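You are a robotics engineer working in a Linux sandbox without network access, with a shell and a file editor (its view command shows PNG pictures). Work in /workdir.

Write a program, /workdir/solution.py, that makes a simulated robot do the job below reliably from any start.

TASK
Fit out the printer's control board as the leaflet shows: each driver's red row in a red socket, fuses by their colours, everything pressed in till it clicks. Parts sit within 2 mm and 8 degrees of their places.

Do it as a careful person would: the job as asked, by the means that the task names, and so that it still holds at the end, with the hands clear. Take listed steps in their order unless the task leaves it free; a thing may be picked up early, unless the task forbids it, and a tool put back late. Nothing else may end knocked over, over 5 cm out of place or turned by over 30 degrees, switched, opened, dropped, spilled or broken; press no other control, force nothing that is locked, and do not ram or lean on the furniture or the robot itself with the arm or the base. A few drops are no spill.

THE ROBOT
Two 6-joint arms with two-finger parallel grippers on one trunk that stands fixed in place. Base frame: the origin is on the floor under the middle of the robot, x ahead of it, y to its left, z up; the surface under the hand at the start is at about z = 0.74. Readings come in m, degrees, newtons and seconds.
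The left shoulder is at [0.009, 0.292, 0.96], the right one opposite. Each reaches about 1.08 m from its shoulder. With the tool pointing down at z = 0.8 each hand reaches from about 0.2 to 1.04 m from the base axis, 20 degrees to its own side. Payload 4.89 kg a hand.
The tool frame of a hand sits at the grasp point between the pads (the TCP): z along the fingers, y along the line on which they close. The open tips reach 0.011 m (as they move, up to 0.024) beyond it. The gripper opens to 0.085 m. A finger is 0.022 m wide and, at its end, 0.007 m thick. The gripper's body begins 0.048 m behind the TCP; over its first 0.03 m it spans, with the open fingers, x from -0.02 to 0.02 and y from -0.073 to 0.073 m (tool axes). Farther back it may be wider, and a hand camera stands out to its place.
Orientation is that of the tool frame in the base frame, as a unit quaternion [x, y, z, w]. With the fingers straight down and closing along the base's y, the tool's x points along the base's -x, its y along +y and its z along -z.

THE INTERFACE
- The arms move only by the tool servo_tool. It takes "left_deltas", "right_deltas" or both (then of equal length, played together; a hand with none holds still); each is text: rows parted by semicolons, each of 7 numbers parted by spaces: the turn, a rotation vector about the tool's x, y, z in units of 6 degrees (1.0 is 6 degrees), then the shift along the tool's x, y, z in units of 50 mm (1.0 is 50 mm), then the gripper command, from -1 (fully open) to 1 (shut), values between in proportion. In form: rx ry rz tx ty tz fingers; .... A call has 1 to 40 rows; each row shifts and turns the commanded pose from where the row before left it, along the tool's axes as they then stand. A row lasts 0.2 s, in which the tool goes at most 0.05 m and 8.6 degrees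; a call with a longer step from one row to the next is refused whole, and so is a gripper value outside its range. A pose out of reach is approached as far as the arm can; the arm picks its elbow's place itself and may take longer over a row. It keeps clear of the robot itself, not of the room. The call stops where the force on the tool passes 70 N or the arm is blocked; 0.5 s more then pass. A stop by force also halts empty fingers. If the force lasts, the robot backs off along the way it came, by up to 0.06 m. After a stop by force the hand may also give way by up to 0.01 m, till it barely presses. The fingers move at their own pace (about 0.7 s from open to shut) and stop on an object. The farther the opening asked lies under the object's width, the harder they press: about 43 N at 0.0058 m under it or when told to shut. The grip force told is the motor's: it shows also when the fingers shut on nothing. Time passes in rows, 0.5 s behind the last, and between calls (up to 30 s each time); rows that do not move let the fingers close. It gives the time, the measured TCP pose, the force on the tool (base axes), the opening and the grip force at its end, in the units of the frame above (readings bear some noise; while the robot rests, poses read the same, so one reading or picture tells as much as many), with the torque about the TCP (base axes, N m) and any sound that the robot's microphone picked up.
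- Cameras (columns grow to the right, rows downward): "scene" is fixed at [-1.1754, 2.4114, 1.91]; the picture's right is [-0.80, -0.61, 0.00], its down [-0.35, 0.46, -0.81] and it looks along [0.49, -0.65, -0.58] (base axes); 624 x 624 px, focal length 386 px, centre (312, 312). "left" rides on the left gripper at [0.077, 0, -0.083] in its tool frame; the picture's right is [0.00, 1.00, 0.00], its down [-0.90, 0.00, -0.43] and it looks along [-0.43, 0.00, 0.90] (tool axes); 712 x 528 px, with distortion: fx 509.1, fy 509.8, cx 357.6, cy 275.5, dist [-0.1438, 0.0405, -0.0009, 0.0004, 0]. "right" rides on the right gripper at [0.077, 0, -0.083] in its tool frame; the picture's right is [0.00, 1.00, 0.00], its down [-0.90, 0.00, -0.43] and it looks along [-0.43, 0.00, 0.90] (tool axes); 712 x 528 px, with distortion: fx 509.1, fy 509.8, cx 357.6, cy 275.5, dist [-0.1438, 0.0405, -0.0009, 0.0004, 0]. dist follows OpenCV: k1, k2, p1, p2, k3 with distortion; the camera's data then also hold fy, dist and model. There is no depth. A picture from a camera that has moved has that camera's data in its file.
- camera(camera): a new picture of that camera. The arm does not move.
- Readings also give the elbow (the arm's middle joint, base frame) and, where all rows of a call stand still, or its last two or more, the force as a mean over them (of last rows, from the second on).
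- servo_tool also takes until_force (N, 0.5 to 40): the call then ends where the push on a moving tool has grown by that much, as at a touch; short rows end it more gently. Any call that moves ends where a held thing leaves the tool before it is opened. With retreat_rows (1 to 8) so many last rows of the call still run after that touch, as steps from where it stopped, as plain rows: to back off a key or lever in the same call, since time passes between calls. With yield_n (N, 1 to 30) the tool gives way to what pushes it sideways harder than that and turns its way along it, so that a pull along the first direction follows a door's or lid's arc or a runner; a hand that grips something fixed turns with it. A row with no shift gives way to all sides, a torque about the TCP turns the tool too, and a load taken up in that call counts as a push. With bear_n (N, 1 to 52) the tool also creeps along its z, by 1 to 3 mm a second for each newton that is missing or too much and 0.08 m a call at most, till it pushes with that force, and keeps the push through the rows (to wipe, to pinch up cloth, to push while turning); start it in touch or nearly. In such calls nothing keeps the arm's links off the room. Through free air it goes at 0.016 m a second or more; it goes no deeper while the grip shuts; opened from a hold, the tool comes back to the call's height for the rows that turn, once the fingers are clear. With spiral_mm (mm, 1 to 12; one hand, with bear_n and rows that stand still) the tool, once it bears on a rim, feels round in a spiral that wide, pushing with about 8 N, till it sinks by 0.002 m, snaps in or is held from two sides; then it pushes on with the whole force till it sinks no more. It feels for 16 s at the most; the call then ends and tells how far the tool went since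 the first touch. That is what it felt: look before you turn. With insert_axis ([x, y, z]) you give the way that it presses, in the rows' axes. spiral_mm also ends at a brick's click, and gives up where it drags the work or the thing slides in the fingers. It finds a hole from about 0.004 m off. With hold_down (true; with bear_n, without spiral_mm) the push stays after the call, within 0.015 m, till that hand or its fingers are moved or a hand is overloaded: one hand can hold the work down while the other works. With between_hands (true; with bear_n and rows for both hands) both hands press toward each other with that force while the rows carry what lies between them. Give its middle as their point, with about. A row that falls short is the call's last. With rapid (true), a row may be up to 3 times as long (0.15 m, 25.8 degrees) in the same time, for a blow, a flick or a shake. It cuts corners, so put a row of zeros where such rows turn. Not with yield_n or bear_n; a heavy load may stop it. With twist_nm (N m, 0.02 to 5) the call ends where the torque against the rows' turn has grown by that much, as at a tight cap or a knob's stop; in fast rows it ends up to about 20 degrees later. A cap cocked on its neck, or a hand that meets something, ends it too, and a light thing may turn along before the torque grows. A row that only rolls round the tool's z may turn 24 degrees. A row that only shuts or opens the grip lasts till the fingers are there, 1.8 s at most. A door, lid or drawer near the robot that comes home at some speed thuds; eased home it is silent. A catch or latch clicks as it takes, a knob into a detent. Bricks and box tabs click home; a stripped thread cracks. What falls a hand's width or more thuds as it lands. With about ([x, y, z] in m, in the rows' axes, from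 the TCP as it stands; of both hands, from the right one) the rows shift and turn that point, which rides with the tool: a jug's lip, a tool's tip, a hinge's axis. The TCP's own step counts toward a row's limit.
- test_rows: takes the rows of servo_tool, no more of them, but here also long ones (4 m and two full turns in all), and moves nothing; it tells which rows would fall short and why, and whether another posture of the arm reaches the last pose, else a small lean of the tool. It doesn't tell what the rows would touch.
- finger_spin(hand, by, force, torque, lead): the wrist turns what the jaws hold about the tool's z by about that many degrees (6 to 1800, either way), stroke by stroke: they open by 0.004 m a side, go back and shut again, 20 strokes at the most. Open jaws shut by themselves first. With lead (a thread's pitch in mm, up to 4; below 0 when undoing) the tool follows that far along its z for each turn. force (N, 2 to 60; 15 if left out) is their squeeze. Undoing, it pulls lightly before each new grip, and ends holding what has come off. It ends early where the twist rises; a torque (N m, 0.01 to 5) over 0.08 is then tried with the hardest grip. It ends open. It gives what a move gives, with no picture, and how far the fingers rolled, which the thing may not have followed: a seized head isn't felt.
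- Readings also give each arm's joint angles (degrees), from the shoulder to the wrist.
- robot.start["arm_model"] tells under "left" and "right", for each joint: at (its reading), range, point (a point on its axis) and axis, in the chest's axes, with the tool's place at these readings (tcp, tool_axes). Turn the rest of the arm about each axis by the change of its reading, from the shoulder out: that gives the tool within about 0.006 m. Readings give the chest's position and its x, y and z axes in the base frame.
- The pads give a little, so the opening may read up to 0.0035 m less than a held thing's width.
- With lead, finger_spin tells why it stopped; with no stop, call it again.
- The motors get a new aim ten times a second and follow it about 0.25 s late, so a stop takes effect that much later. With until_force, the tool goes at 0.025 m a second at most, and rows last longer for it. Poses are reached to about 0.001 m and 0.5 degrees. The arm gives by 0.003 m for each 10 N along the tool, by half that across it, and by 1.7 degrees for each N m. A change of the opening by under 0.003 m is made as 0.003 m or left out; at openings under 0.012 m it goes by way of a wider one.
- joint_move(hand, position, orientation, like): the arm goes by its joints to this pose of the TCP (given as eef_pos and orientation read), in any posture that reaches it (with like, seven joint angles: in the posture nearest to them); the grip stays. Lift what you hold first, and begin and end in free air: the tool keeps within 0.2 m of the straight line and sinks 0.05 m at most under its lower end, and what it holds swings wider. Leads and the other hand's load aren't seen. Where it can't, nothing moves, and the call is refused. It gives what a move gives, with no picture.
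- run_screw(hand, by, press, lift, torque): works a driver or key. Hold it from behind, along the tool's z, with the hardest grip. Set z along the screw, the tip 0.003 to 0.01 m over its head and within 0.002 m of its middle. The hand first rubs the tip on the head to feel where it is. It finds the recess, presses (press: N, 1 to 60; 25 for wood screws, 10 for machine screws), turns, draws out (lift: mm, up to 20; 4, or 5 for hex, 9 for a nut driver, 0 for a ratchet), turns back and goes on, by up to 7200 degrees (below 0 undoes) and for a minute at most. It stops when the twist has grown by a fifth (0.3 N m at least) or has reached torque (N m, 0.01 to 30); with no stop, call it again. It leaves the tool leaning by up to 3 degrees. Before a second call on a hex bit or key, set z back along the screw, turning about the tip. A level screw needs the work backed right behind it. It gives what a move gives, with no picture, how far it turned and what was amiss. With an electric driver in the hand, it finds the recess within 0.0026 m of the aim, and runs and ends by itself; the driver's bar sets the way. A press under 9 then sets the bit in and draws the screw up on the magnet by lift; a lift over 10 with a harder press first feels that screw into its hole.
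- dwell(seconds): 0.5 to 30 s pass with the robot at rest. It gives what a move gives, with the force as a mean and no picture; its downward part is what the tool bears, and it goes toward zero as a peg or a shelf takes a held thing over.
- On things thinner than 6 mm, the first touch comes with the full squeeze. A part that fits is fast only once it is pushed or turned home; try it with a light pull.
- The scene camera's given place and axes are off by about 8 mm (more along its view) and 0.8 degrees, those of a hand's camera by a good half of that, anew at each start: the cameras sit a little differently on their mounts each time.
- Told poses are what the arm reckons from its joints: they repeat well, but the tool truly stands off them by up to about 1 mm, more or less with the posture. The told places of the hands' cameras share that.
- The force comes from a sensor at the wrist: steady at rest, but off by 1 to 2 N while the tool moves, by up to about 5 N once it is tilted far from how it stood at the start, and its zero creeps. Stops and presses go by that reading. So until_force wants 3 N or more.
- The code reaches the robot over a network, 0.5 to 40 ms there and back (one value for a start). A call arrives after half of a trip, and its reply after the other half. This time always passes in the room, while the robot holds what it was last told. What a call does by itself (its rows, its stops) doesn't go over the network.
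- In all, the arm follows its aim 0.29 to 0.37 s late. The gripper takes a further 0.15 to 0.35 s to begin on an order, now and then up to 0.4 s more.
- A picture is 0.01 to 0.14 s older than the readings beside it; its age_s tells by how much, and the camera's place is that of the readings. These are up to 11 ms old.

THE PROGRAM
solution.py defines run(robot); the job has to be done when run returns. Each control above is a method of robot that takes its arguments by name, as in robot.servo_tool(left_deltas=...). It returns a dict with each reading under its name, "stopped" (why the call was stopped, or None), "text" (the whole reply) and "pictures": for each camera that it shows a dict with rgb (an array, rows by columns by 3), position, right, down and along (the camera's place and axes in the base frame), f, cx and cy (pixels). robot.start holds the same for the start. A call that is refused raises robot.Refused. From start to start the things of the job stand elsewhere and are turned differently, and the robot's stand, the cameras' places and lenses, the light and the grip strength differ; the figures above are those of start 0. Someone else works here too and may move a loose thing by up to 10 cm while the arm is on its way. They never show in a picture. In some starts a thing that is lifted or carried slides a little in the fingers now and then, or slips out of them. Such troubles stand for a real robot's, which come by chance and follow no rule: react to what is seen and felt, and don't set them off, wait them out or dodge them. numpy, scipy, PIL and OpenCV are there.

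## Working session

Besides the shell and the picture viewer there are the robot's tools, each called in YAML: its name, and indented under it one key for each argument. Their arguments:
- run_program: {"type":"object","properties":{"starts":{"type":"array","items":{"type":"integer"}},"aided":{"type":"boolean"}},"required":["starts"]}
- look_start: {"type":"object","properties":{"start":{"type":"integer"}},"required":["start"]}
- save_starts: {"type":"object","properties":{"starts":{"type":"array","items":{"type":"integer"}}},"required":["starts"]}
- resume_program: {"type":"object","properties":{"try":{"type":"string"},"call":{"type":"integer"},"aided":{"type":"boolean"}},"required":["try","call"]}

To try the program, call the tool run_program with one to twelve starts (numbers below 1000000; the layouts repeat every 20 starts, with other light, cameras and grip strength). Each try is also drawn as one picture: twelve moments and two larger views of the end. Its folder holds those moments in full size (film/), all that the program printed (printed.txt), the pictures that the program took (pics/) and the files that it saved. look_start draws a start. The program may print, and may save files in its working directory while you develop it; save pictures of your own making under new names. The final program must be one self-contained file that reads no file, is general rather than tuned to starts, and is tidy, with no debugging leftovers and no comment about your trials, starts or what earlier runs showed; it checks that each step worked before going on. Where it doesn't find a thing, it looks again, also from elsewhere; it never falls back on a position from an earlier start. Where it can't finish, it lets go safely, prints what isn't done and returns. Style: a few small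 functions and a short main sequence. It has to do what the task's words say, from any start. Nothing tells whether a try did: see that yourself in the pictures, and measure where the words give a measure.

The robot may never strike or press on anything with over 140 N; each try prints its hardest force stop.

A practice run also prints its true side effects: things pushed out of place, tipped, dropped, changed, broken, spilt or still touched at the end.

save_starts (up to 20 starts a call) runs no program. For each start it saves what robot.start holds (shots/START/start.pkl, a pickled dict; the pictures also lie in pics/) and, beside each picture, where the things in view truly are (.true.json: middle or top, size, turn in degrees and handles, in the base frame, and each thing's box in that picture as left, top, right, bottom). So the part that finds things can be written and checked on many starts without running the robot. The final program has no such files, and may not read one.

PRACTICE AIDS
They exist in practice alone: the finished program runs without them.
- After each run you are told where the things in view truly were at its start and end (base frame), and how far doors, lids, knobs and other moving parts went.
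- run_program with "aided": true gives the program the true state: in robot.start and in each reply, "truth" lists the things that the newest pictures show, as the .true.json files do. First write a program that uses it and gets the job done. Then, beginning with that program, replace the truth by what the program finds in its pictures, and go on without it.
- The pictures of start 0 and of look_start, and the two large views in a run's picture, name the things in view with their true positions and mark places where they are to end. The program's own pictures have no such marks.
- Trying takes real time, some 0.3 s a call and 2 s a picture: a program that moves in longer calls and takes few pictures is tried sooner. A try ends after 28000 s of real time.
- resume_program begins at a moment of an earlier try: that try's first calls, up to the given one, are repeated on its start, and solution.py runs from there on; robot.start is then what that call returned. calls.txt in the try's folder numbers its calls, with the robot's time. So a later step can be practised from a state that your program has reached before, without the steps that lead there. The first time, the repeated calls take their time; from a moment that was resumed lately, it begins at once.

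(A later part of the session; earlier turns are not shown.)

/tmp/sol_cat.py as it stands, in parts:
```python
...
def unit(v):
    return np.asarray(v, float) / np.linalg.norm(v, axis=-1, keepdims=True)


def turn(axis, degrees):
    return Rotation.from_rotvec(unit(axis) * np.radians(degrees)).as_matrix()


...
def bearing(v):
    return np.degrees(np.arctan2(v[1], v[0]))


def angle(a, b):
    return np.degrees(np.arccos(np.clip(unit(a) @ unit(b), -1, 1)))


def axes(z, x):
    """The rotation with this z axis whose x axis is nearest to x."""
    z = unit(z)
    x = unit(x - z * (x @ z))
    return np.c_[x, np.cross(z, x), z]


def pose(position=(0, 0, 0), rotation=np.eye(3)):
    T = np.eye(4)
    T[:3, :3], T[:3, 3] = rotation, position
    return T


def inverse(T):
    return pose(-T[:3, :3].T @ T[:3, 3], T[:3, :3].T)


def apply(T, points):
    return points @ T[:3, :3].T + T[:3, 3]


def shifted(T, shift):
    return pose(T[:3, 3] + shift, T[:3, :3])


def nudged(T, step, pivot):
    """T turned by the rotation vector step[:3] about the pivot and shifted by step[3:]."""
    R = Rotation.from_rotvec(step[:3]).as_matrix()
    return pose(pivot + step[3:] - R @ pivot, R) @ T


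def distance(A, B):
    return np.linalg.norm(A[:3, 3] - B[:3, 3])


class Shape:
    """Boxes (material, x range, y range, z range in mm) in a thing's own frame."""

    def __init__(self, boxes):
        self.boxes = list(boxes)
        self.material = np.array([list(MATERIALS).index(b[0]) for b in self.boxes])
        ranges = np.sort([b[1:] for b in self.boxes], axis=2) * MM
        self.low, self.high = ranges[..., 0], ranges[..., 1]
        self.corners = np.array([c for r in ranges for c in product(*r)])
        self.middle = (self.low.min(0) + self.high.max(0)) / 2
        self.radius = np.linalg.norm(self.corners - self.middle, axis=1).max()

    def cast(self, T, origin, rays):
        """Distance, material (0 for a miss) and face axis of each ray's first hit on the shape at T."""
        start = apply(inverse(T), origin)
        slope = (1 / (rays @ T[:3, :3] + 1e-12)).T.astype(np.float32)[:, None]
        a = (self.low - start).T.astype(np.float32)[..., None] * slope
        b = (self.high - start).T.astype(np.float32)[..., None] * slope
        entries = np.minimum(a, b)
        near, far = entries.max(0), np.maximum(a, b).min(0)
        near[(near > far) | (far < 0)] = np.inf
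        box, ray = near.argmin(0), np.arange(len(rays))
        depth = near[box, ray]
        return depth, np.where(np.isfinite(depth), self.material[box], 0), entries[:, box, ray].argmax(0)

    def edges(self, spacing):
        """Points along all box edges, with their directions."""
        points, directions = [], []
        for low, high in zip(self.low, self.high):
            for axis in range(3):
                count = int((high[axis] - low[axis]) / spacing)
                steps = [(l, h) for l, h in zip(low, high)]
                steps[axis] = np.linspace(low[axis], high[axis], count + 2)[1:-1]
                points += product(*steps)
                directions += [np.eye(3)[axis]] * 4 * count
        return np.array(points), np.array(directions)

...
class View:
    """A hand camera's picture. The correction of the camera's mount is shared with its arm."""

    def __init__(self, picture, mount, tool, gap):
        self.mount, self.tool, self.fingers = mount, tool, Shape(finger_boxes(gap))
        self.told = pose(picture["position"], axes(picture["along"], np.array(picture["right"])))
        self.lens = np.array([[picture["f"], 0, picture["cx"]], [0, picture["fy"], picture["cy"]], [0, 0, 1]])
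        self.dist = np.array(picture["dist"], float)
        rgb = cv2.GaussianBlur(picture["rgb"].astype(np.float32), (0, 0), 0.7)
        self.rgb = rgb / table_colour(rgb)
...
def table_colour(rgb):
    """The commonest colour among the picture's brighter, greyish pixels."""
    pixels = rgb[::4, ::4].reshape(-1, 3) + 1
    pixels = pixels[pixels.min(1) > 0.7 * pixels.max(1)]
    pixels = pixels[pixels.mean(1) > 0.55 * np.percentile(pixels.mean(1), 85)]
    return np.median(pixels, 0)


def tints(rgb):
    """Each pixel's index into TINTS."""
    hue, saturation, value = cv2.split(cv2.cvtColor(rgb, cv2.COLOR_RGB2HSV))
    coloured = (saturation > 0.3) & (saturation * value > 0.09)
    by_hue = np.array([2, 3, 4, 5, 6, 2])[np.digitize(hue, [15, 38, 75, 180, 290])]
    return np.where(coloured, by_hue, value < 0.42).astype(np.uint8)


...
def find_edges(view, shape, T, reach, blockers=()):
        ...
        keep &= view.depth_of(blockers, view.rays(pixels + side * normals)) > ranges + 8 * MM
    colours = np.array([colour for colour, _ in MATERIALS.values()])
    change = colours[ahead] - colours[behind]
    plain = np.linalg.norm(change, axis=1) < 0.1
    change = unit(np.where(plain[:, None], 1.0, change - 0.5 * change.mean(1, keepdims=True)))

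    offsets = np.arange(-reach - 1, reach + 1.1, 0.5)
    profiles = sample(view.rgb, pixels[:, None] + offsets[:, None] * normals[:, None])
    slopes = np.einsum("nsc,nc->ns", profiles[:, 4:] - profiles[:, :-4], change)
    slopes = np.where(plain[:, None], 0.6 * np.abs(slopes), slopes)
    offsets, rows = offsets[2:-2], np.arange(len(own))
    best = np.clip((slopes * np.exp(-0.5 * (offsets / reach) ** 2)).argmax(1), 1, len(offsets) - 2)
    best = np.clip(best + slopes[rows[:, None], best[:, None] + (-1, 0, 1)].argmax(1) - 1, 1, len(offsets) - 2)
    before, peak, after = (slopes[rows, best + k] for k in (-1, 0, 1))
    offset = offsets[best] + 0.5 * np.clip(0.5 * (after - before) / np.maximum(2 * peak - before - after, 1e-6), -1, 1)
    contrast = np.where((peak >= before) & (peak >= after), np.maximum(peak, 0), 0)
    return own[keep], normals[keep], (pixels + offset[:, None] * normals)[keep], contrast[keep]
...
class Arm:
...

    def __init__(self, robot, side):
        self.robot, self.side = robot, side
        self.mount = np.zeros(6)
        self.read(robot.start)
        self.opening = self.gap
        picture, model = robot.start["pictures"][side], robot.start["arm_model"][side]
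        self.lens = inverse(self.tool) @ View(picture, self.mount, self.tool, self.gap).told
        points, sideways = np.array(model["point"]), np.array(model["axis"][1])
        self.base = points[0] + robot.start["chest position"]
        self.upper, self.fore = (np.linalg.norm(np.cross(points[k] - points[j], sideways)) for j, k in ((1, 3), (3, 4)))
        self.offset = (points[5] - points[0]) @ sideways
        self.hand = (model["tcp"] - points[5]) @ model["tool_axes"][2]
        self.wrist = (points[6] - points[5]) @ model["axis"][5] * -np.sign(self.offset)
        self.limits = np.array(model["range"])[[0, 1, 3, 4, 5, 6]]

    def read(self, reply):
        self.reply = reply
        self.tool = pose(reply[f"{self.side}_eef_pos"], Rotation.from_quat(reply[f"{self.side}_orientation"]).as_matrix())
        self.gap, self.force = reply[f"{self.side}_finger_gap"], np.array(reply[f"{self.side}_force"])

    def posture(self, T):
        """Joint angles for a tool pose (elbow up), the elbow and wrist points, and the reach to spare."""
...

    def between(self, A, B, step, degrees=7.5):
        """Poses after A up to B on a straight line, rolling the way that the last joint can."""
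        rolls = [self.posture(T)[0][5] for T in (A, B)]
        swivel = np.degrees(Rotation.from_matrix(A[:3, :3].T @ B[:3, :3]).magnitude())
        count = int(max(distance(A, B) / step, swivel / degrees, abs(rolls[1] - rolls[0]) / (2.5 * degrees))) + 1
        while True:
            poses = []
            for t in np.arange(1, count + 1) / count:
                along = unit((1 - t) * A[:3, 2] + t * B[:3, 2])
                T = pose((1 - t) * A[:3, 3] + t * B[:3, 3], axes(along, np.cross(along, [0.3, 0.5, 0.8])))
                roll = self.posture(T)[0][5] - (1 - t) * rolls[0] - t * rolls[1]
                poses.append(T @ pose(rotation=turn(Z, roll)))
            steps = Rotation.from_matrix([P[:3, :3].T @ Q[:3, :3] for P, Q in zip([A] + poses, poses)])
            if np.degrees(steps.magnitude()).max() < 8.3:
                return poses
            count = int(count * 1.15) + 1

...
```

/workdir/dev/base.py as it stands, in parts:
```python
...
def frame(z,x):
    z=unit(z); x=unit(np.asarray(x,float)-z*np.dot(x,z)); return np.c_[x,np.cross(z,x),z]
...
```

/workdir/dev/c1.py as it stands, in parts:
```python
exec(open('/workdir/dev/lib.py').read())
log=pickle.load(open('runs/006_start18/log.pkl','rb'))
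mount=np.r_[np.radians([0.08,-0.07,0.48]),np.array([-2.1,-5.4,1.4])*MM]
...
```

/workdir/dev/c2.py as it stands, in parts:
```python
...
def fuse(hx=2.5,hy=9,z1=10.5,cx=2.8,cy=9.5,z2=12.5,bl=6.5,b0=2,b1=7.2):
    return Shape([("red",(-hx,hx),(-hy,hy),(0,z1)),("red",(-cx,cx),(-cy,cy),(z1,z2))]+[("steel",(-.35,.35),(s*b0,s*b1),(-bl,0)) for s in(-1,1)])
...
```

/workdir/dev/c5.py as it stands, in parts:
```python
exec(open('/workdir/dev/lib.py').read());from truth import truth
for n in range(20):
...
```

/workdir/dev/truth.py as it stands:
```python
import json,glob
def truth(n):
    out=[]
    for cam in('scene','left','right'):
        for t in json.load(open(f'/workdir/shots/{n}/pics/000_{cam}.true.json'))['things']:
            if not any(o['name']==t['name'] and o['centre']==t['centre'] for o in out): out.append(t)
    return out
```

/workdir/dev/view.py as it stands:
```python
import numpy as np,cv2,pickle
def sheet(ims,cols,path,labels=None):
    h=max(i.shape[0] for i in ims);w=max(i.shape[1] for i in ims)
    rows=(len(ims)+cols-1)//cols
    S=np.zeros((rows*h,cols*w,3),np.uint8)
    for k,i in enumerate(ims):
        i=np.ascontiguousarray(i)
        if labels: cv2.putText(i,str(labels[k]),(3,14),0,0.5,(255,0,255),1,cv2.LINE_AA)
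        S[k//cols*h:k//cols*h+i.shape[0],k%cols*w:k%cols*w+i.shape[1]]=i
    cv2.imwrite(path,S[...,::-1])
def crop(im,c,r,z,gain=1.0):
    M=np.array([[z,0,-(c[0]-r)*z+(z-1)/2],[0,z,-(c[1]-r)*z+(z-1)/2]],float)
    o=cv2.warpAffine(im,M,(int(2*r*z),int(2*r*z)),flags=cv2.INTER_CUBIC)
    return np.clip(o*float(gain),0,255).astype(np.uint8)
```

run_program:
  starts: [0]

```text
start 0: the program ran to its end; ended at 133 s after 81 calls; force stops 0; side effects: none; picture: runs/008_start0/film.png
truly, at the start (base frame, m): control unit middle [0.875, -0.177, 0.786], turned -94.0 degrees; stepper driver middle [0.713, -0.037, 0.747], turned 156.0 degrees; stepper driver middle [0.707, 0.043, 0.747], turned 89.0 degrees; stepper driver middle [0.778, -0.039, 0.747], turned -31.0 degrees; stepper driver middle [0.929, 0.033, 0.747], turned -46.0 degrees; stepper driver middle [0.751, 0.007, 0.747], turned -98.0 degrees; red fuse middle [0.939, -0.335, 0.742], turned -55.0 degrees; blue fuse middle [0.699, -0.391, 0.742], turned 91.0 degrees; yellow fuse middle [0.877, -0.451, 0.742], turned -150.0 degrees; relay middle [0.76, -0.448, 0.748], turned 125.0 degrees; terminal plug middle [0.704, -0.264, 0.746], turned 123.0 degrees; terminal plug middle [0.643, -0.378, 0.746], turned -7.0 degrees; fan mount middle [0.681, -0.164, 0.747], turned 35.0 degrees; fuse rack middle [0.802, -0.32, 0.745], turned -90.0 degrees; red tape gun middle [0.816, 0.209, 0.769], turned 10.0 degrees
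truly, at the end (base frame, m): control unit middle [0.875, -0.177, 0.786], turned -94.0 degrees; stepper driver middle [0.713, -0.037, 0.747], turned 156.0 degrees; stepper driver middle [0.707, 0.043, 0.747], turned 89.0 degrees; stepper driver middle [0.778, -0.039, 0.747], turned -31.0 degrees; stepper driver middle [0.929, 0.033, 0.747], turned -46.0 degrees; stepper driver middle [0.751, 0.007, 0.747], turned -98.0 degrees; red fuse middle [0.939, -0.335, 0.742], turned -55.0 degrees; yellow fuse middle [0.877, -0.451, 0.742], turned -150.0 degrees; relay middle [0.76, -0.448, 0.748], turned 125.0 degrees; terminal plug middle [0.704, -0.264, 0.746], turned 123.0 degrees; fan mount middle [0.681, -0.164, 0.747], turned 35.0 degrees; fuse rack middle [0.802, -0.32, 0.745], turned -90.0 degrees; control board leaflet middle [1.083, -0.146, 0.873], turned -92.0 degrees; shipping carton back bottom flap middle [0.696, 0.445, 0.751], turned to 0.0 degrees (shut 90.0, open 0.0); shipping carton right bottom flap middle [0.7, 0.415, 0.744], turned to -0.0 degrees (shut 90.0, open 0.0)
truly, parts that move: shipping carton back bottom flap turns from 90 (shut) to 0 (open) degrees: 0 at the start, 0 to 0 on the way, 0 at the end; shipping carton right bottom flap turns from 90 (shut) to 0 (open) degrees: -0 at the start, -0 to -0 on the way, -0 at the end
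  0. ] [ 0.  -0.2  0. ] |  [ 0.4 -0.6 -0.2] [ 0.  -0.2  0. ] |  [ 0.4 -0.6  0.4] [ 0.  -0.2  0. ] |  [ 0.4 -0.6 -0.1] [ 0.  -0.2  0. ] |  [ 0.6 -0.8 -0.3] [ 0.2 -0.2  0. ] |  [ 0.7 -0.6 -0.2] [ 0.  -0.2  0. ] |  [ 0.5 -0.7 -0.1] [ 0.  -0.2  0. ] | back [ 0.2 -0.7 -0.1] [ 0.  -0.2  0. ] | side [ 0.4 -0.4 -0.3] [ 0.  -0.2  0. ] | side [ 0.8 -0.6 -0.2] [ 0.2 -0.2  0. ] | 
 .45
 [ 0.5 -0.8 -0.6] [ 0.  -0.2  0. ] |  [ 0.6 -0.9 -0.7] [ 0.  -0.2  0. ] |  [ 0.7 -0.7 -1.4] [ 0.  -0.2  0. ] |  [ 0.5 -0.9 -2.2] [ 0.  -0.2  0. ] |  [ 0.4 -1.1 -2.3] [ 0.  -0.2  0. ] |  [ 0.2 -0.2 -2.6] [ 0.  -0.2  0. ] |  [ 0.5 -0.2 -3.7] [ 0.  -0.2  0. ] |  [ 0.1 -0.6 -3.8] [ 0.  -0.2  0. ] | back [ 0.4 -0.4 -3.7] [ 0.2 -0.2  0. ] | side [ 0.7 -0.2 -3.7] [ 0.  -0.2  0. ] | side [ 0.2 -0.5 -4. ] [ 0.2 -0.2  0. ] | 
 .25
 [ 0.3 -0.6 -3.5] [ 0.  -0.2  0. ] |  [ 0.3 -0.6 -3.3] [ 0.  -0.2  0. ] |  [ 0.5 -0.8 -2.7] [ 0.  -0.2  0. ] |  [ 0.3 -0.9 -2.1] [ 0.  -0.2  0. ] |  [ 0.4 -0.8 -1.7] [ 0.  -0.2  0. ] |  [ 0.3 -0.7 -1.4] [ 0.  -0.2  0. ] |  [ 0.2 -0.8 -0.9] [ 0.  -0.2  0. ] |  [ 0.4 -0.7 -0.4] [ 0.  -0.2  0. ] | back [ 0.2 -1.  -0.1] [ 0.2 -0.2  0. ] | side [ 0.5 -0.8 -0. ] [ 0.  -0.2  0. ] | side [ 0.5 -0.7 -0. ] [ 0.2 -0.2  0. ] | 
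 5
 [ 0.4 -0.6 -0.5] [ 0.  -0.2  0. ] |  [ 0.5 -0.7  0.2] [ 0.  -0.2  0. ] |  [ 0.4 -0.9  0.2] [ 0.  -0.2  0. ] |  [ 0.6 -0.7 -0.1] [ 0.  -0.2  0. ] |  [ 0.4 -0.7 -0.3] [ 0.  -0.2  0. ] |  [ 0.5 -0.6 -0.4] [ 0.2 -0.2  0. ] |  [ 0.9 -0.9 -0.2] [ 0.  -0.2  0. ] |  [ 0.8 -0.9 -0.1] [ 0.  -0.2  0. ] | back [ 0.2 -0.6 -0.2] [ 0.  -0.2  0. ] | side [ 0.4 -0.5  0.3] [ 0.  -0.2  0. ] | side [ 0.7 -0.5 -0. ] [ 0.2 -0.2  0. ] | 
 1mm uf
 [ 0.7 -0.5 -0.3] [ 0.  -0.2  0. ] |  [ 0.8 -0.6 -0. ] [ 0.  -0.2  0. ] |  [ 0.8 -0.6 -0.3] [ 0.  -0.2  0. ] |  [ 1.  -0.5  0.5] [ 0.  -0.2  0. ] |  [ 0.8 -0.6 -0. ] [ 0.  -0.2  0. ] |  [ 0.6 -0.6 -0.1] [ 0.  -0.2  0. ] |  [ 0.9 -0.5 -0.1] [ 0.  -0.2  0. ] |  [ 0.7 -0.6 -0.4] [ 0.  -0.2  0. ] | back [ 0.5 -0.9 -0.4] [ 0.  -0.2  0. ] | side [ 0.7 -0.4  0.1] [ 0.  -0.2  0. ] | side [ 0.8  0.9 -0.1] [ 0.  -0.2  0. ] | 
 3mm uf
 [ 0.5  0.9 -0.7] [ 0.  -0.2  0. ] |  [ 0.7  0.7 -0. ] [ 0.2 -0.2  0. ] |  [ 0.5  1.  -0.3] [ 0.  -0.2  0. ] |  [ 0.8  0.9 -0.5] [ 0.  -0.2  0. ] |  [ 0.6  0.9 -0.6] [ 0.  -0.2  0. ] |  [ 0.8  0.9 -0.2] [ 0.  -0.2  0. ] |  [ 0.9  0.8 -0.2] [ 0.2 -0.2  0. ] |  [ 0.7  1.  -0.6] [ 0.  -0.2  0. ] | back [ 0.6  0.7 -0.6] [ 0.  -0.2  0. ] | side [ 0.2 -0.2 -0.2] [ 0.  -0.2  0. ] | side [ 0.8  0.5 -0.3] [ 0.  -0.2  0. ] |
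```

```bash
cd /workdir; head -1 runs/008_start0/printed.txt | tr '|' '\n'
```

```text
 [ 0.   0.1 -0.8] [ 0.1 -0.1 -0.2] 
  [-0.4  0.3 -1. ] [-0.   0.2 -0.1] 
  [ 0.2  0.  -0.2] [0.1 0.1 0.1] 
  [ 0.  -0.7 -0.4] [ 0.  -0.3 -0.1] 
  [ 0.2 -0.1  0. ] [-0.1  0.   0.1] 
  [ 0.2 -1.2 -0.5] [ 0.  -0.2  0.1] 
  [ 0.3  0.3 -0.9] [-0.1 -0.1 -0.1] 
  [ 0.2  0.4 -0.5] [0. 0. 0.] 
  [ 1.   0.5 -0.2] [0.  0.1 0. ] 
  [ 0.5  0.5 -1.3] [-0.1 -0.2 -0.2] 
  [ 0.7  0.9 -0.1] [ 0.2  0.1 -0. ] 
  [ 0.8 -0.7 -0.1] [0.1 0.2 0. ] 
  [ 0.7 -1.1 -0.3] [ 0.1 -0.3  0.1] 
  [ 0.2 -0.6 -0.4] [-0.1 -0.1  0.1] 
 
```

```bash
cd /workdir
cat > src/00_head.py <<'E'
"""Fit out the printer's control board: drivers, fuses, relay, terminal plugs, fan mount.

One arm does the work. Its camera is calibrated on the board, and every thing is found by fitting a
box model to pictures. Lying parts go by way of a free spot near the table's edge, where the hand
has room to tilt and take them by their top end. Poses are 4x4 matrices, in metres, in the base frame.
"""
from dataclasses import dataclass
from functools import cache, cached_property
from itertools import product

import cv2
import numpy as np
from scipy.optimize import least_squares
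from scipy.spatial.transform import Rotation

MM = 0.001
X, Y, Z = np.eye(3)
TABLE_Z = 0.74
SAFE_Z = TABLE_Z + 0.108


class Trouble(Exception):
    """A step that did not work out."""


E
python - <<'E'
s=open('/workdir/src/10_geom.py').read()
s=s[:s.index('def distance(A, B)')]
s+='''def distance(A, B):
    return np.linalg.norm(A[:3, 3] - B[:3, 3])


def swivel(A, B):
    """The angle between the orientations of two poses."""
    return np.degrees(np.arccos(np.clip((np.sum(A[:3, :3] * B[:3, :3]) - 1) / 2, -1, 1)))


def span(middle, size):
    return middle - size / 2, middle + size / 2


class Shape:
    """Boxes (material, x range, y range, z range in mm) in a thing's own frame."""

    def __init__(self, boxes):
        self.boxes = list(boxes)
        self.material = np.array([list(MATERIALS).index(box[0]) for box in self.boxes])
        ranges = np.sort([box[1:] for box in self.boxes], axis=2) * MM
        self.low, self.high = ranges[..., 0], ranges[..., 1]
        self.corners = np.array([corner for box in ranges for corner in product(*box)])
        self.middle = (self.low.min(0) + self.high.max(0)) / 2
        self.size = self.high.max(0) - self.low.min(0)
        self.radius = np.linalg.norm(self.corners - self.middle, axis=1).max()

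    @cached_property
    def outline(self):
        """Points along all box edges, and their directions."""
        points, directions = [], []
        for (low, high), axis in product(zip(self.low, self.high), range(3)):
            count = int((high[axis] - low[axis]) / max(self.radius / 50, 0.7 * MM))
            steps = list(zip(low, high))
            steps[axis] = np.linspace(low[axis], high[axis], count + 2)[1:-1]
            points += product(*steps)
            directions += [np.eye(3)[axis]] * 4 * count
        return np.array(points), np.array(directions)


@dataclass(eq=False)
class Thing:
    """A shape at a pose."""
    shape: Shape
    pose: np.ndarray

    def at(self, T):
        return Thing(self.shape, T)

    @property
    def middle(self):
        return apply(self.pose, self.shape.middle)

    @property
    def corners(self):
        return apply(self.pose, self.shape.corners)

    def cast(self, origin, rays):
        """Distance, material (0 for a miss) and face axis of each ray's first hit."""
        shape, towards = self.shape, self.middle - origin
        hits = np.zeros((3, len(rays)))
        hits[0] = np.inf
        close = towards @ towards - (rays @ towards) ** 2 < shape.radius ** 2
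        start = apply(inverse(self.pose), origin)
        slope = (1 / (rays[close] @ self.pose[:3, :3] + 1e-12)).T.astype(np.float32)[:, None]
        a, b = ((side - start).T.astype(np.float32)[..., None] * slope for side in (shape.low, shape.high))
        entries = np.minimum(a, b)
        near, far = entries.max(0), np.maximum(a, b).min(0)
        near[(near > far) | (far < 0)] = np.inf
        box, ray = near.argmin(0), np.arange(near.shape[1])
        hits[:, close] = near[box, ray], shape.material[box] * np.isfinite(near[box, ray]), entries[:, box, ray].argmax(0)
        return hits

    def within(self, points, margin):
        """Whether any of the points comes nearer than the margin."""
        shape, local = self.shape, apply(inverse(self.pose), points)
        local = local[(np.abs(local - shape.middle) < shape.size / 2 + margin).all(1), None]
        beyond = np.maximum(np.maximum(shape.low - local, local - shape.high), 0)
        return (np.linalg.norm(beyond, axis=2) < margin).any()

    def touches(self, other, margin):
        if np.linalg.norm(self.middle - other.middle) > self.shape.radius + other.shape.radius + margin:
            return False
        return any(a.within(np.r_[b.corners, apply(b.pose, b.shape.outline[0])], margin)
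                   for a, b in ((self, other), (other, self)))


'''
open('/workdir/src/10_geom.py','w').write(s)
E
cat > src/20_models.py <<'E'
# ---------------------------------------------------------------- the things

# Each material's colour relative to the table top, and how readily its pixels show each tint.
TINTS = ("pale", "dark", "red", "orange", "yellow", "green", "blue")
MATERIALS = {
    "table": ((1.0, 1.0, 1.0), {"pale": 1}),
    "steel": ((1.0, 1.0, 1.0), {"pale": 1}),
    "white": ((1.2, 1.2, 1.2), {"pale": 1}),
    "grey": ((0.6, 0.6, 0.6), {"pale": 1, "dark": 0.3}),
    "black": ((0.25, 0.25, 0.25), {"dark": 1}),
    "red": ((1.0, 0.2, 0.2), {"red": 1}),
    "orange": ((1.2, 0.65, 0.15), {"orange": 1}),
    "yellow": ((1.2, 1.05, 0.2), {"yellow": 1}),
    "gold": ((1.0, 0.8, 0.35), {"yellow": 0.5, "orange": 0.5, "pale": 0.5, "dark": 0.1}),
    "pins": ((1.0, 0.9, 0.65), {"yellow": 0.5, "orange": 0.5, "pale": 0.8, "dark": 0.1, "red": 0.1}),
    "green": ((0.3, 0.8, 0.35), {"green": 1}),
    "pcb": ((0.2, 0.35, 0.25), {"green": 1, "dark": 0.5, "pale": 0.2}),
    "blue": ((0.2, 0.4, 0.9), {"blue": 1, "dark": 0.1}),
}
COLOURS = np.array([colour for colour, _ in MATERIALS.values()])
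LOG_ODDS = np.log([[shown.get(tint, 0.04) for tint in TINTS] for _, shown in MATERIALS.values()])


class Part(Shape):
    """A part, upright as it sits on the board.

    rests are the turns (axis, degrees) in which it can lie. handles are the ways to hold it: the axis
    along which the jaws close, the height and the width there, and how low the fingertips may go if
    it is to be put in that way, all in mm. A keyed part fits only one way round.
    """

    def __init__(self, name, tint, keyed, boxes, rests, handles):
        super().__init__(boxes)
        self.name, self.tint, self.keyed, self.handles = name, tint, keyed, handles
        turns = [turn(*rest) for rest in rests]
        self.rests = [pose([*-(R @ self.middle)[:2], -(self.corners @ R[2]).min()], R) for R in turns]


DRIVER = Part(
    "driver", "blue", True,
    [("white", span(0, 15.2), span(0, 20.3), (2.45, 4.05)), ("blue", span(0, 10), span(0, 14), (4.05, 17))]
    + [box for colour, x in (("red", -6.35), ("black", 6.35))
       for box in ((colour, span(x, 2.5), span(0, 20.3), (0, 2.45)), (colour, span(x, 2.5), span(0, 20.3), (4.05, 4.7)),
                   ("pins", span(x, 0.7), span(0, 18.5), (-6, 0)))],
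    [(Y, 102), (Y, -102), (Y, 0), (X, 104), (X, -104), (X, 180)],
    [(Y, 10, 14, 5.7), (X, 10, 10, 5.7), (Y, 2.4, 20.3, None), (X, 2.4, 15.2, None), (Z, 5.5, 23, None)])
FUSES = [Part(
    f"{colour} fuse", colour, False,
    [(colour, span(0, 5), span(0, 18), (0, 10.4)), (colour, span(0, 5.4), span(0, 19), (10.4, 12.4))]
    + [("steel", span(0, 0.7), span(y, 5.2), (-6.7, 0)) for y in (-4.6, 4.6)],
    [(Y, 88), (X, 90), (X, 180)],
    [(Y, 6.5, 19, 0.5), (X, 6.5, 5.4, 1), (Y, 6.5, 19, None), (Z, 2.8, 19.1, None)])
    for colour in ("red", "blue", "yellow")]
RELAY = Part(
    "relay", "dark", False,
    [("black", span(0, 21.8), span(0, 15.5), (0, 23.7))]
    + [("gold", span(x, 0.8), span(0, 10.4), (-7.7, 0)) for x in (-4.5, 4.5)],
    [(X, 90), (Y, 90), (X, 180)],
    [(X, 14, 22, 1), (Y, 14, 15.6, 1), (X, 12, 22, None), (Y, 12, 15.6, None), (Z, 8, 31.5, None)])
PLUG = Part(
    "plug", "green", True,
    [("green", span(0, 20.2), span(0, 10.9), (7.6, 21.3)), ("green", span(0, 19), (-2.5, 4.6), (0, 7.6))]
    + [("grey", span(x, 3.2), span(1, 3.2), (21, 21.4)) for x in (-7.5, -2.5, 2.5, 7.5)],
    [(X, 90), (X, -90), (X, 0), (Y, 90), (Y, -90), (X, 180)],
    [(Y, 18, 11, 14.6), (X, 14, 20.2, None), (Y, 14, 11, None), (Z, 10.7, 21.3, None)])
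FAN_MOUNT = Part(
    "fan mount", "orange", False,
    [("orange", span(0, 147.2), span(0, 43.8), (0, 4.8)), ("black", span(0, 39.5), span(0, 39.5), (4.8, 14.6))]
    + [box for x in (-80, 80) for box in (("orange", span(x, 16.8), span(0, 4), (0, 7.7)),
                                          ("orange", span(x, 4), span(0, 16.8), (0, 7.7)))],
    [(X, 0)],
    [(Y, 9, 40, 5.8), (X, 9, 40, 5.8)])
PARTS = [DRIVER, *FUSES, RELAY, PLUG, FAN_MOUNT]

# The board's frame is in the middle of its top face: x along the row of drivers, y towards that row.
BOARD_HEIGHT = 53.7 * MM
DRIVER_X, FUSE_X, PLUG_X = (-56, -28, 0, 28, 56), (-74, -48, -22), (42, 72)
BOARD = Shape(
    [("steel", span(0, 200), span(0, 110), (-53.7, -5)),
     ("pcb", span(0, 180), span(0, 96), (-1.6, 0)),
     ("white", span(12, 18.2), span(-27, 18.2), (0, 8))]
    + [box for x in DRIVER_X for box in (("red", span(x - 6.35, 4.8), span(20, 23.2), (0, 8.5)),
                                         ("black", (x - 3.95, x + 8.75), span(20, 23.2), (0, 8.5)))]
    + [box for fuse, x in zip(FUSES, FUSE_X) for box in (("black", span(x, 6.4), span(-25, 22), (0, 9)),
                                                         (fuse.tint, span(x, 16), span(-42.25, 7.6), (-1, 0.02)))]
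    + [box for x in PLUG_X for box in (("green", span(x, 23.8), span(-30.5, 11.8), (0, 9)),
                                       ("green", span(x, 23.8), (-26, -24.6), (9, 15)))]
    + [box for x in (-80, 80) for box in (("steel", span(x, 8), span(20, 8), (0, 33)),
                                          ("steel", span(x, 4.5), span(20, 4.5), (33, 39)))])
RACK = Shape([("steel", span(0, 43.6), span(0, 167.6), (0, 2.5))]
             + [("grey", span(0, 9.5), span(y, 26), (2.5, 11)) for y in (-58, 0, 58)])


@dataclass(frozen=True)
class Seat:
    """Where a part belongs on the board, and how deep it goes in (mm)."""
    part: Part
    place: tuple
    depth: float


# In the leaflet's order.
SEATS = ([Seat(DRIVER, (x, 20, 8.5), 6) for x in DRIVER_X]
         + [Seat(fuse, (x, -25, 9), 6.7) for fuse, x in zip(FUSES, FUSE_X)]
         + [Seat(RELAY, (12, -27, 8), 7.7)]
         + [Seat(PLUG, (x, -31.55, 1.4), 7.6) for x in PLUG_X]
         + [Seat(FAN_MOUNT, (0, 20, 33), 6)])


def fingertip(gap):
    """How far the fingertips reach beyond the TCP: they swing on links as the jaws close."""
    return np.sqrt(0.05715 ** 2 - (gap / 2 - 0.0051) ** 2) - 0.0328


@cache
def hand_shape(half):
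    """The gripper and its camera in the tool's frame, with the jaws half mm from the middle."""
    tip = fingertip(2 * half * MM) / MM
    fingers = [("black", span(0, width), (side * half, side * (half + thickness)), (tip - back, tip - front))
               for side in (-1, 1)
               for width, thickness, front, back in ((22, 7.5, 0, 20), (22, 13, 20, 38), (27, 27, 36, 50), (39, 36, 50, 75))]
    return Shape(fingers + [("black", span(0, 44), span(0, 2 * max(54, half + 36)), (-90, -48)),
                            ("black", span(0, 82), span(0, 84), (-200, -88)),
                            ("black", (-58, -27), span(0, 50), (-115, -71)),
                            ("black", (61, 101), span(0, 50), (-114, -73)),
                            ("black", (37, 101), span(0, 50), (-130, -110))])


def hand_at(tool, gap):
    return Thing(hand_shape(round(gap / MM * 2) / 4), tool)


E
cat > src/30_vision.py <<'E'
# ---------------------------------------------------------------- pictures

class View:
    """A hand camera's picture. The correction of the camera's mount is shared with its arm."""

    def __init__(self, picture, mount, lens, gap):
        self.mount, self.told = mount, told_pose(picture)
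        self.tool = self.told @ inverse(lens)
        hand = hand_at(self.tool, gap)
        self.fingers = Thing(Shape(hand.shape.boxes[:8]), self.tool)
        self.matrix = np.array([[picture["f"], 0, picture["cx"]], [0, picture["fy"], picture["cy"]], [0, 0, 1]])
        self.dist = np.array(picture["dist"], float)
        rgb = cv2.GaussianBlur(picture["rgb"].astype(np.float32), (0, 0), 0.7)
        self.rgb = rgb / table_colour(rgb)
        self.tint = tints(self.rgb)

    @property
    def camera(self):
        return self.told @ mount_correction(*self.mount)

    def project(self, points):
        local = apply(inverse(self.camera), points)
        a, b = np.moveaxis(np.clip(local[..., :2] / np.maximum(local[..., 2:], 1e-3), -1.5, 1.5), -1, 0)
        k1, k2, p1, p2, k3 = self.dist
        r = a * a + b * b
        scale = 1 + r * (k1 + r * (k2 + r * k3))
        bent = np.stack([a * scale + 2 * p1 * a * b + p2 * (r + 2 * a * a),
                         b * scale + 2 * p2 * a * b + p1 * (r + 2 * b * b)], -1)
        return bent * self.matrix.diagonal()[:2] + self.matrix[:2, 2]

    def rays(self, pixels):
        flat = cv2.undistortPoints(np.reshape(pixels, (-1, 1, 2)).astype(float), self.matrix, self.dist)[:, 0]
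        return unit(np.c_[flat, np.ones(len(flat))] @ self.camera[:3, :3].T)

    def on_level(self, pixel, z):
        origin, ray = self.camera[:3, 3], self.rays(pixel)[0]
        return origin + ray * (z - origin[2]) / min(ray[2], -0.05)

    def range(self, points):
        return np.linalg.norm(points - self.camera[:3, 3], axis=-1)

    def across(self, point, size):
        """How many pixels a length covers at that point."""
        return size * self.matrix[0, 0] / self.range(point)

    def inside(self, pixels, margin=0):
        return ((pixels >= margin) & (pixels <= np.array(self.tint.shape[::-1]) - 1 - margin)).all(-1)

    def cast(self, scene, rays):
        """Distance, material and face axis where the rays first meet the fingers or a thing of the scene."""
        hits = np.array([thing.cast(self.camera[:3, 3], rays) for thing in (self.fingers, *scene)])
        depth, material, face = hits[hits[:, 0].argmin(0), :, np.arange(len(rays))].T
        return depth, material.astype(int), face

    def sees(self, points, scene, margin=0):
        depth = self.cast(scene, unit(points - self.camera[:3, 3]))[0]
        return self.inside(self.project(points), margin) & (depth > self.range(points) - 0.2 * MM)


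def told_pose(picture):
    return pose(picture["position"], axes(picture["along"], np.array(picture["right"])))


@lru_cache(16)
def mount_correction(*step):
    return nudged(np.eye(4), np.array(step), np.zeros(3))


def table_colour(rgb):
    """The commonest colour among the picture's brighter, greyish pixels."""
    pixels = rgb[::4, ::4].reshape(-1, 3) + 1
    pixels = pixels[pixels.min(1) > 0.7 * pixels.max(1)]
    pixels = pixels[pixels.mean(1) > 0.55 * np.percentile(pixels.mean(1), 85)]
    return np.median(pixels, 0)


def tints(rgb):
    """Each pixel's index into TINTS."""
    hue, saturation, value = cv2.split(cv2.cvtColor(rgb, cv2.COLOR_RGB2HSV))
    coloured = (saturation > 0.3) & (saturation * value > 0.09)
    by_hue = np.array([2, 3, 4, 5, 6, 2])[np.digitize(hue, [15, 38, 75, 180, 290])]
    return np.where(coloured, by_hue, value < 0.42).astype(np.uint8)


def sample(image, pixels, method=cv2.INTER_LINEAR):
    pixels = pixels.astype(np.float32)
    return cv2.remap(image, pixels[..., 0], pixels[..., 1], method, borderMode=cv2.BORDER_REPLICATE)


def find_edges(view, thing, reach, scene):
    """For the thing's visible edge points: the points, picture normals, best pixels nearby, contrasts."""
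    own, directions = thing.shape.outline
    keep = view.sees(apply(thing.pose, own), [thing, *scene], reach + 2)
    if not keep.any():
        return np.zeros((0, 3)), np.zeros((0, 2)), np.zeros((0, 2)), np.zeros(0)
    own, points = own[keep], apply(thing.pose, own[keep])
    pixels = view.project(points)
    along = view.project(points + 0.1 * MM * directions[keep] @ thing.pose[:3, :3].T) - pixels
    normals = unit(along[:, ::-1] * (1, -1) + 1e-9)
    (_, behind, face), (_, ahead, other_face) = (view.cast([thing, *scene], view.rays(pixels + side * normals))
                                                 for side in (-1, 1))
    keep = (behind != ahead) | ((face != other_face) & (behind > 0))
    for side in (-4, 4):
        keep &= view.cast(scene, view.rays(pixels + side * normals))[0] > view.range(points) + 2 * MM
    change = COLOURS[ahead] - COLOURS[behind]
    plain = np.linalg.norm(change, axis=1) < 0.2
    change = unit(np.where(plain[:, None], 1.0, change - 0.5 * change.mean(1, keepdims=True)))

    offsets = np.arange(-reach - 1, reach + 1.1, 0.5)
    profiles = sample(view.rgb, pixels[:, None] + offsets[:, None] * normals[:, None])
    slopes = np.einsum("nsc,nc->ns", profiles[:, 4:] - profiles[:, :-4], change)
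    offset, contrast = peaks(np.where(plain[:, None], 0.6 * np.abs(slopes), slopes), offsets[2:-2])
    return own[keep], normals[keep], (pixels + offset[:, None] * normals)[keep], contrast[keep]


def peaks(curves, offsets):
    """Place and height of each curve's best peak, preferring those near offset 0."""
    rows, last = np.arange(len(curves)), len(offsets) - 2
    best = np.clip((curves * np.exp(-0.5 * (offsets / offsets[-1]) ** 2)).argmax(1), 1, last)
    best = np.clip(best + curves[rows[:, None], best[:, None] + (-1, 0, 1)].argmax(1) - 1, 1, last)
    before, peak, after = (curves[rows, best + k] for k in (-1, 0, 1))
    between = np.clip(0.5 * (after - before) / np.maximum(2 * peak - before - after, 1e-6), -1, 1)
    return offsets[best] + between * (offsets[1] - offsets[0]), np.maximum(peak, 0) * (peak >= np.maximum(before, after))


def solve(views, edges, thing, start, freedom, tolerance, calibrate=False):
    """The thing, moved to lay its edge points on their pixels to within about tolerance pixels.

    freedom is how far it is likely to be turned about x, y, z (degrees) and shifted along them (mm)
    from the start. With calibrate, the camera's mount is corrected too.
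    """
    mount = views[0].mount
    scales = np.r_[np.radians(freedom[:3]), np.multiply(freedom[3:], MM), np.repeat([np.radians(1), 5 * MM], 3)]
    weights = np.clip(np.concatenate([found[3] for found in edges]) / 0.25, 0, 0.5)

    def place(values):
        step = values * scales[:len(values)]
        if calibrate:
            mount[:] = step[6:]
        return nudged(start.pose, step[:6], start.middle)

    def misses(values):
        T = place(values)
        errors = np.concatenate([((view.project(apply(T, points)) - pixels) * normals).sum(1)
                                 for view, (points, normals, pixels, _) in zip(views, edges)]) / tolerance
        return np.r_[weights * np.sign(errors) * np.sqrt(np.log1p(errors ** 2)), values]

    turned = Rotation.from_matrix(thing.pose[:3, :3] @ start.pose[:3, :3].T).as_rotvec()
    so_far = (np.r_[turned, thing.middle - start.middle, mount] / scales)[:12 if calibrate else 6]
    found = least_squares(lambda change: misses(so_far + change), 0 * so_far, method="lm", ftol=1e-4, max_nfev=200)
    return thing.at(place(so_far + found.x))


def fit(views, start, freedom, scene=(), reaches=(8, 5, 3, 2)):
    """The thing, moved till its edges lie on the pictures' edges, searching ever fewer pixels away."""
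    thing = start
    for reach in reaches:
        thing = solve(views, [find_edges(view, thing, reach, scene) for view in views], thing, start, freedom, reach / 4)
    return thing


def edge_support(views, thing, scene=()):
    """From 0 to 1: how clearly the pictures show the thing's edges where they ought to be."""
    support = [np.zeros(10)]
    for view in views:
        points, _, pixels, contrast = find_edges(view, thing, 2, scene)
        misses = np.linalg.norm(view.project(apply(thing.pose, points)) - pixels, axis=1)
        support.append(np.clip(contrast / 0.1, 0, 1) * np.exp(-0.5 * misses ** 2))
    return np.concatenate(support).mean()


def pixel_grid(view, point, radius, cell, scene):
    """Rays through a square grid around the point, and there each material's log odds against the scene."""
    steps = np.arange(-radius, radius + 1) * cell
    pixels = np.stack(np.meshgrid(steps, steps), -1) + view.project(point)
    rays = view.rays(pixels)
    depth, background, _ = (values.reshape(pixels.shape[:2]) for values in view.cast(scene, rays))
    shown = np.array([sample(view.tint, pixels + cell * np.array(spot), cv2.INTER_NEAREST)
                      for spot in product((-0.25, 0.25), repeat=2)])
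    evidence = (LOG_ODDS[:, shown] - LOG_ODDS[background, shown]).mean(1)
    return rays.reshape(*depth.shape, 3), np.float32(evidence * (view.inside(pixels) & (depth > view.range(point))))


def colour_support(views, thing, scene=()):
    """How well the thing explains the colours: log odds summed over its area in square mm, mean of the views."""
    total = 0.0
    for view in views:
        cell = thing.shape.radius / 24
        rays, evidence = pixel_grid(view, thing.middle, 24, view.across(thing.middle, cell), scene)
        material = thing.cast(view.camera[:3, 3], rays.reshape(-1, 3))[1].astype(int)
        hit = np.flatnonzero(material)
        total += evidence.reshape(len(evidence), -1)[material[hit], hit].sum() * (cell / MM) ** 2
    return total / len(views)


def search(view, shape, rests, spot, step, scene=(), slack=7):
    """The shape in each rest and turn about the vertical where it best fits the colours near the spot, best first.

    The rests are poses on the floor; the spot is a point near the shape's middle.
    """
    size, guesses, pixel = 16, [], view.project(spot)
    cell = view.across(spot, shape.radius) / size
    rays, evidence = pixel_grid(view, spot, size + slack, cell, scene)
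    rays = rays[slack:-slack, slack:-slack]
    for rest, yaw in product(rests, range(0, 360, step)):
        thing = Thing(shape, pose(rotation=turn(Z, yaw)) @ rest)
        thing = thing.at(shifted(thing.pose, view.on_level(pixel, thing.middle[2]) - thing.middle))
        material = thing.cast(view.camera[:3, 3], rays.reshape(-1, 3))[1].reshape(rays.shape[:2])
        scores = sum(cv2.matchTemplate(evidence[m], np.float32(material == m), cv2.TM_CCORR) for m in set(shape.material))
        _, score, _, offset = cv2.minMaxLoc(scores)
        best = view.on_level(pixel + (np.array(offset) - slack) * cell, thing.middle[2])
        guesses.append((score, thing.at(shifted(thing.pose, best - thing.middle))))
    return [thing for _, thing in sorted(guesses, key=lambda guess: -guess[0])]


def blobs(view, tint, level, least, most):
    """The middles, on that level, of the picture's patches of a tint with an area (square mm) in the range."""
    mask = cv2.morphologyEx(np.uint8(view.tint == TINTS.index(tint)), cv2.MORPH_CLOSE, np.ones((3, 3)))
    _, _, stats, centres = cv2.connectedComponentsWithStats(cv2.morphologyEx(mask, cv2.MORPH_OPEN, np.ones((3, 3))))
    spots = [(area, view.on_level(centre, level)) for area, centre in zip(stats[1:, 4], centres[1:]) if area > 25]
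    return [spot for area, spot in sorted(spots, key=lambda pair: -pair[0])
            if least < area / view.across(spot, MM) ** 2 < most]


E
sed -i 's/from functools import cache, cached_property/from functools import cache, cached_property, lru_cache/' src/00_head.py
python - <<'E'
s=open('/workdir/src/40_arm.py').read()
a=s.index('    def __init__(self, robot, side)');b=s.index('        points, sideways')
s=s[:a]+'''    def __init__(self, robot, side):
        self.robot, self.side = robot, side
        self.mount = np.zeros(6)
        self.read(robot.start)
        self.aim, self.opening = self.tool, self.gap
        self.lens = inverse(self.tool) @ told_pose(robot.start["pictures"][side])
        model = robot.start["arm_model"][side]
'''+s[b:]
a=s.index('    def between(')
s=s[:a]+'''    def between(self, A, B, step):
        """Poses after A up to B on a straight line, rolling the way that the last joint can."""
        rolls = [self.posture(T)[0][5] for T in (A, B)]
        count = int(max(distance(A, B) / step, swivel(A, B) / 7.5, abs(rolls[1] - rolls[0]) / 19)) + 1
        while True:
            poses = []
            for t in np.arange(1, count + 1) / count:
                along = unit((1 - t) * A[:3, 2] + t * B[:3, 2])
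                T = pose((1 - t) * A[:3, 3] + t * B[:3, 3], axes(along, np.cross(along, [0.3, 0.5, 0.8])))
                roll = self.posture(T)[0][5] - (1 - t) * rolls[0] - t * rolls[1]
                poses.append(T @ pose(rotation=turn(Z, roll)))
            if max(map(swivel, [A] + poses, poses)) < 8.3:
                return poses
            count = int(count * 1.15) + 1

    def play(self, poses, **options):
        """Lead the tool through closely spaced poses. Tells whether it got to the end."""
        for first in range(0, len(poses), 40):
            rows = []
            for T in poses[first:first + 40]:
                T = shifted(T, (T - self.aim)[:3, 3].round(4) - (T - self.aim)[:3, 3])
                step, self.aim = inverse(self.aim) @ T, T
                rows.append([*Rotation.from_matrix(step[:3, :3]).as_rotvec(degrees=True) / 6, *step[:3, 3] / 0.05,
                             np.clip(1 - self.opening / 0.0425, -1, 1)])
            text = "; ".join(" ".join(f"{value:.5f}" for value in row) for row in rows)
            self.read(self.robot.servo_tool(**{f"{self.side}_deltas": text}, **options))
            if self.reply["stopped"] or distance(self.aim, self.tool) > 2 * MM or swivel(self.aim, self.tool) > 1:
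                self.aim = self.tool
            if self.reply["stopped"]:
                return False
        return True

    def move(self, target, step=0.03, **options):
        return self.play(self.between(self.aim, target, step), **options)

    def jaws(self, opening):
        self.opening = opening
        self.play([self.aim])
        self.wait()

    def wait(self, seconds=0.5):
        self.read(self.robot.dwell(seconds=seconds))

    def look(self):
        self.wait()
        return View(self.robot.camera(camera=self.side)["pictures"][self.side], self.mount, self.lens, self.gap)


'''
open('/workdir/src/40_arm.py','w').write(s)
E
cat > dev/lib.py <<'E'
import glob,sys,pickle,time,json
sys.path.insert(0,'/workdir/dev')
_src=''.join(open(f).read() for f in sorted(glob.glob('/workdir/src/[0-9]*.py')))
open('/tmp/sol_cat.py','w').write(_src)
exec(compile(_src,'/tmp/sol_cat.py','exec'))
from view import sheet,crop
from truth import truth
np.set_printoptions(precision=3,suppress=True,linewidth=170)
CAM=pose([0.077,0,-0.083],axes(np.array([-0.43,0,0.9028]),Y))
def mkview(p,mount,gap=0.085,lens=CAM):
    v=View(p,mount,lens,gap);v.raw=p['rgb'];return v
def overlay(v,things,z=2,c=None,r=None,gain=None,scene=(),fingers=False):
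    im=np.clip(v.rgb*(gain or 170),0,255).astype(np.uint8)
    if c is None: o=np.zeros(2);im=cv2.resize(im,None,fx=z,fy=z,interpolation=cv2.INTER_CUBIC if z>=1 else cv2.INTER_AREA)
    else: o=np.array(c)-r;im=crop(im,c,r,z)
    for th in list(things)+[v.fingers]*fingers:
        P=th.shape.outline[0] if th is v.fingers else find_edges(v,th,2,[s for s in scene if s is not th])[0]
        for u in (v.project(apply(th.pose,P))-o)*z+(z-1)/2:
            if 0<=u[0]<im.shape[1]-1 and 0<=u[1]<im.shape[0]-1: im[int(round(u[1])),int(round(u[0]))]=(0,255,255) if th is v.fingers else (255,0,255)
    return im
PAL=np.array([(200,200,200),(0,0,0),(255,0,0),(255,140,0),(255,255,0),(0,200,0),(0,80,255)],np.uint8)
def show(th): return f"{getattr(th.shape,'name','thing')} {th.middle*1e3} tilt {angle(th.pose[:3,2],Z):.1f} xz {th.pose[2,0]:.2f} yz {th.pose[2,1]:.2f} yaw {bearing(th.pose[:3,2 if abs(th.pose[2,2])<.7 else 0]):.1f} low {th.corners[:,2].min()*1e3-740:.1f}"
E
cat > dev/c6.py <<'E'
exec(open('/workdir/dev/lib.py').read())
log=pickle.load(open('runs/006_start18/log.pkl','rb'))
mount=np.r_[np.radians([0.08,-0.07,0.48]),np.array([-2.1,-5.4,1.4])*MM]
V=[mkview(p,mount,g) for t,p,T,g in log]
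P=dict(driver=[0.678,-0.016,0.747],stand=[0.805,-0.113,0.751],plug=[0.689,-0.461,0.746],fuse=[0.929,-0.248,0.742],relay=[0.93,-0.377,0.748],fan=[0.657,-0.301,0.747])
for t,ids,sh in [('driver',range(6,10),DRIVER),('stand',range(10,13),DRIVER),('plug',range(13,17),PLUG),('fuse',range(17,20),FUSES[0]),('relay',range(20,23),RELAY),('fan',range(23,27),FAN_MOUNT)]:
    ids=list(ids)
    for a,b in zip(ids,ids[1:]):
        vs=[V[a],V[b]];t0=time.time()
        g=search(vs[0],sh,[shifted(r,TABLE_Z*Z) for r in sh.rests],np.array(P[t]),12);t1=time.time()
        g=sorted(g[:16],key=lambda th:-colour_support(vs,th));t2=time.time()
        th=fit(vs,g[0],(3,3,15,3,3,2));t3=time.time()
        print(show(th),round(colour_support(vs,th)),round(edge_support(vs,th),2),np.diff([t0,t1,t2,t3]))
E
python dev/c6.py
```

```text
driver [679.4   -15.765 747.281] tilt 101.8 xz 0.98 yz 0.01 yaw -154.4 low -0.1 949 0.71 [0.418 0.152 0.101]
driver [678.82  -15.492 749.007] tilt 101.9 xz 0.98 yz -0.00 yaw -154.3 low 1.7 961 0.72 [0.402 0.152 0.101]
driver [678.83  -16.047 747.726] tilt 102.2 xz 0.98 yz -0.00 yaw -154.3 low 0.4 800 0.72 [0.404 0.149 0.089]
driver [ 805.483 -113.122  752.282] tilt 0.3 xz -0.00 yz -0.00 yaw -109.1 low 0.7 857 0.75 [0.393 0.152 0.088]
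driver [ 805.502 -113.232  751.972] tilt 0.7 xz 0.01 yz -0.00 yaw -109.4 low 0.4 901 0.76 [0.398 0.157 0.096]
plug [ 689.325 -461.572  746.739] tilt 90.1 xz -0.03 yz 1.00 yaw -101.9 low 1.0 1402 0.73 [0.233 0.146 0.067]
plug [ 689.371 -461.648  746.597] tilt 89.2 xz -0.01 yz 1.00 yaw -102.1 low 1.0 1374 0.71 [0.234 0.145 0.069]
plug [ 689.439 -461.668  746.65 ] tilt 90.6 xz 0.01 yz 1.00 yaw -102.1 low 1.0 1459 0.78 [0.231 0.144 0.06 ]
red fuse [ 929.566 -248.252  743.397] tilt 86.9 xz -1.00 yz 0.02 yaw -63.6 low 0.6 771 0.85 [0.104 0.137 0.051]
red fuse [ 932.725 -254.257  743.823] tilt 95.8 xz -0.99 yz 0.01 yaw 117.1 low 0.1 739 0.46 [0.102 0.132 0.06 ]
relay [ 930.749 -377.494  748.804] tilt 90.4 xz -0.01 yz 1.00 yaw 115.8 low 0.8 1904 0.69 [0.094 0.123 0.068]
relay [ 927.427 -370.579  748.675] tilt 88.2 xz 0.00 yz 1.00 yaw -64.6 low 0.7 1679 0.6 [0.092 0.12  0.062]
fan mount [ 658.139 -300.89   748.294] tilt 0.2 xz -0.00 yz 0.00 yaw 99.9 low 0.8 15336 0.74 [0.042 0.134 0.083]
fan mount [ 657.988 -300.886  748.643] tilt 0.2 xz -0.00 yz -0.00 yaw 100.0 low 1.2 13731 0.72 [0.042 0.136 0.079]
fan mount [ 657.88  -301.007  748.102] tilt 0.1 xz -0.00 yz 0.00 yaw 99.9 low 0.7 16161 0.72 [0.041 0.137 0.082]
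```

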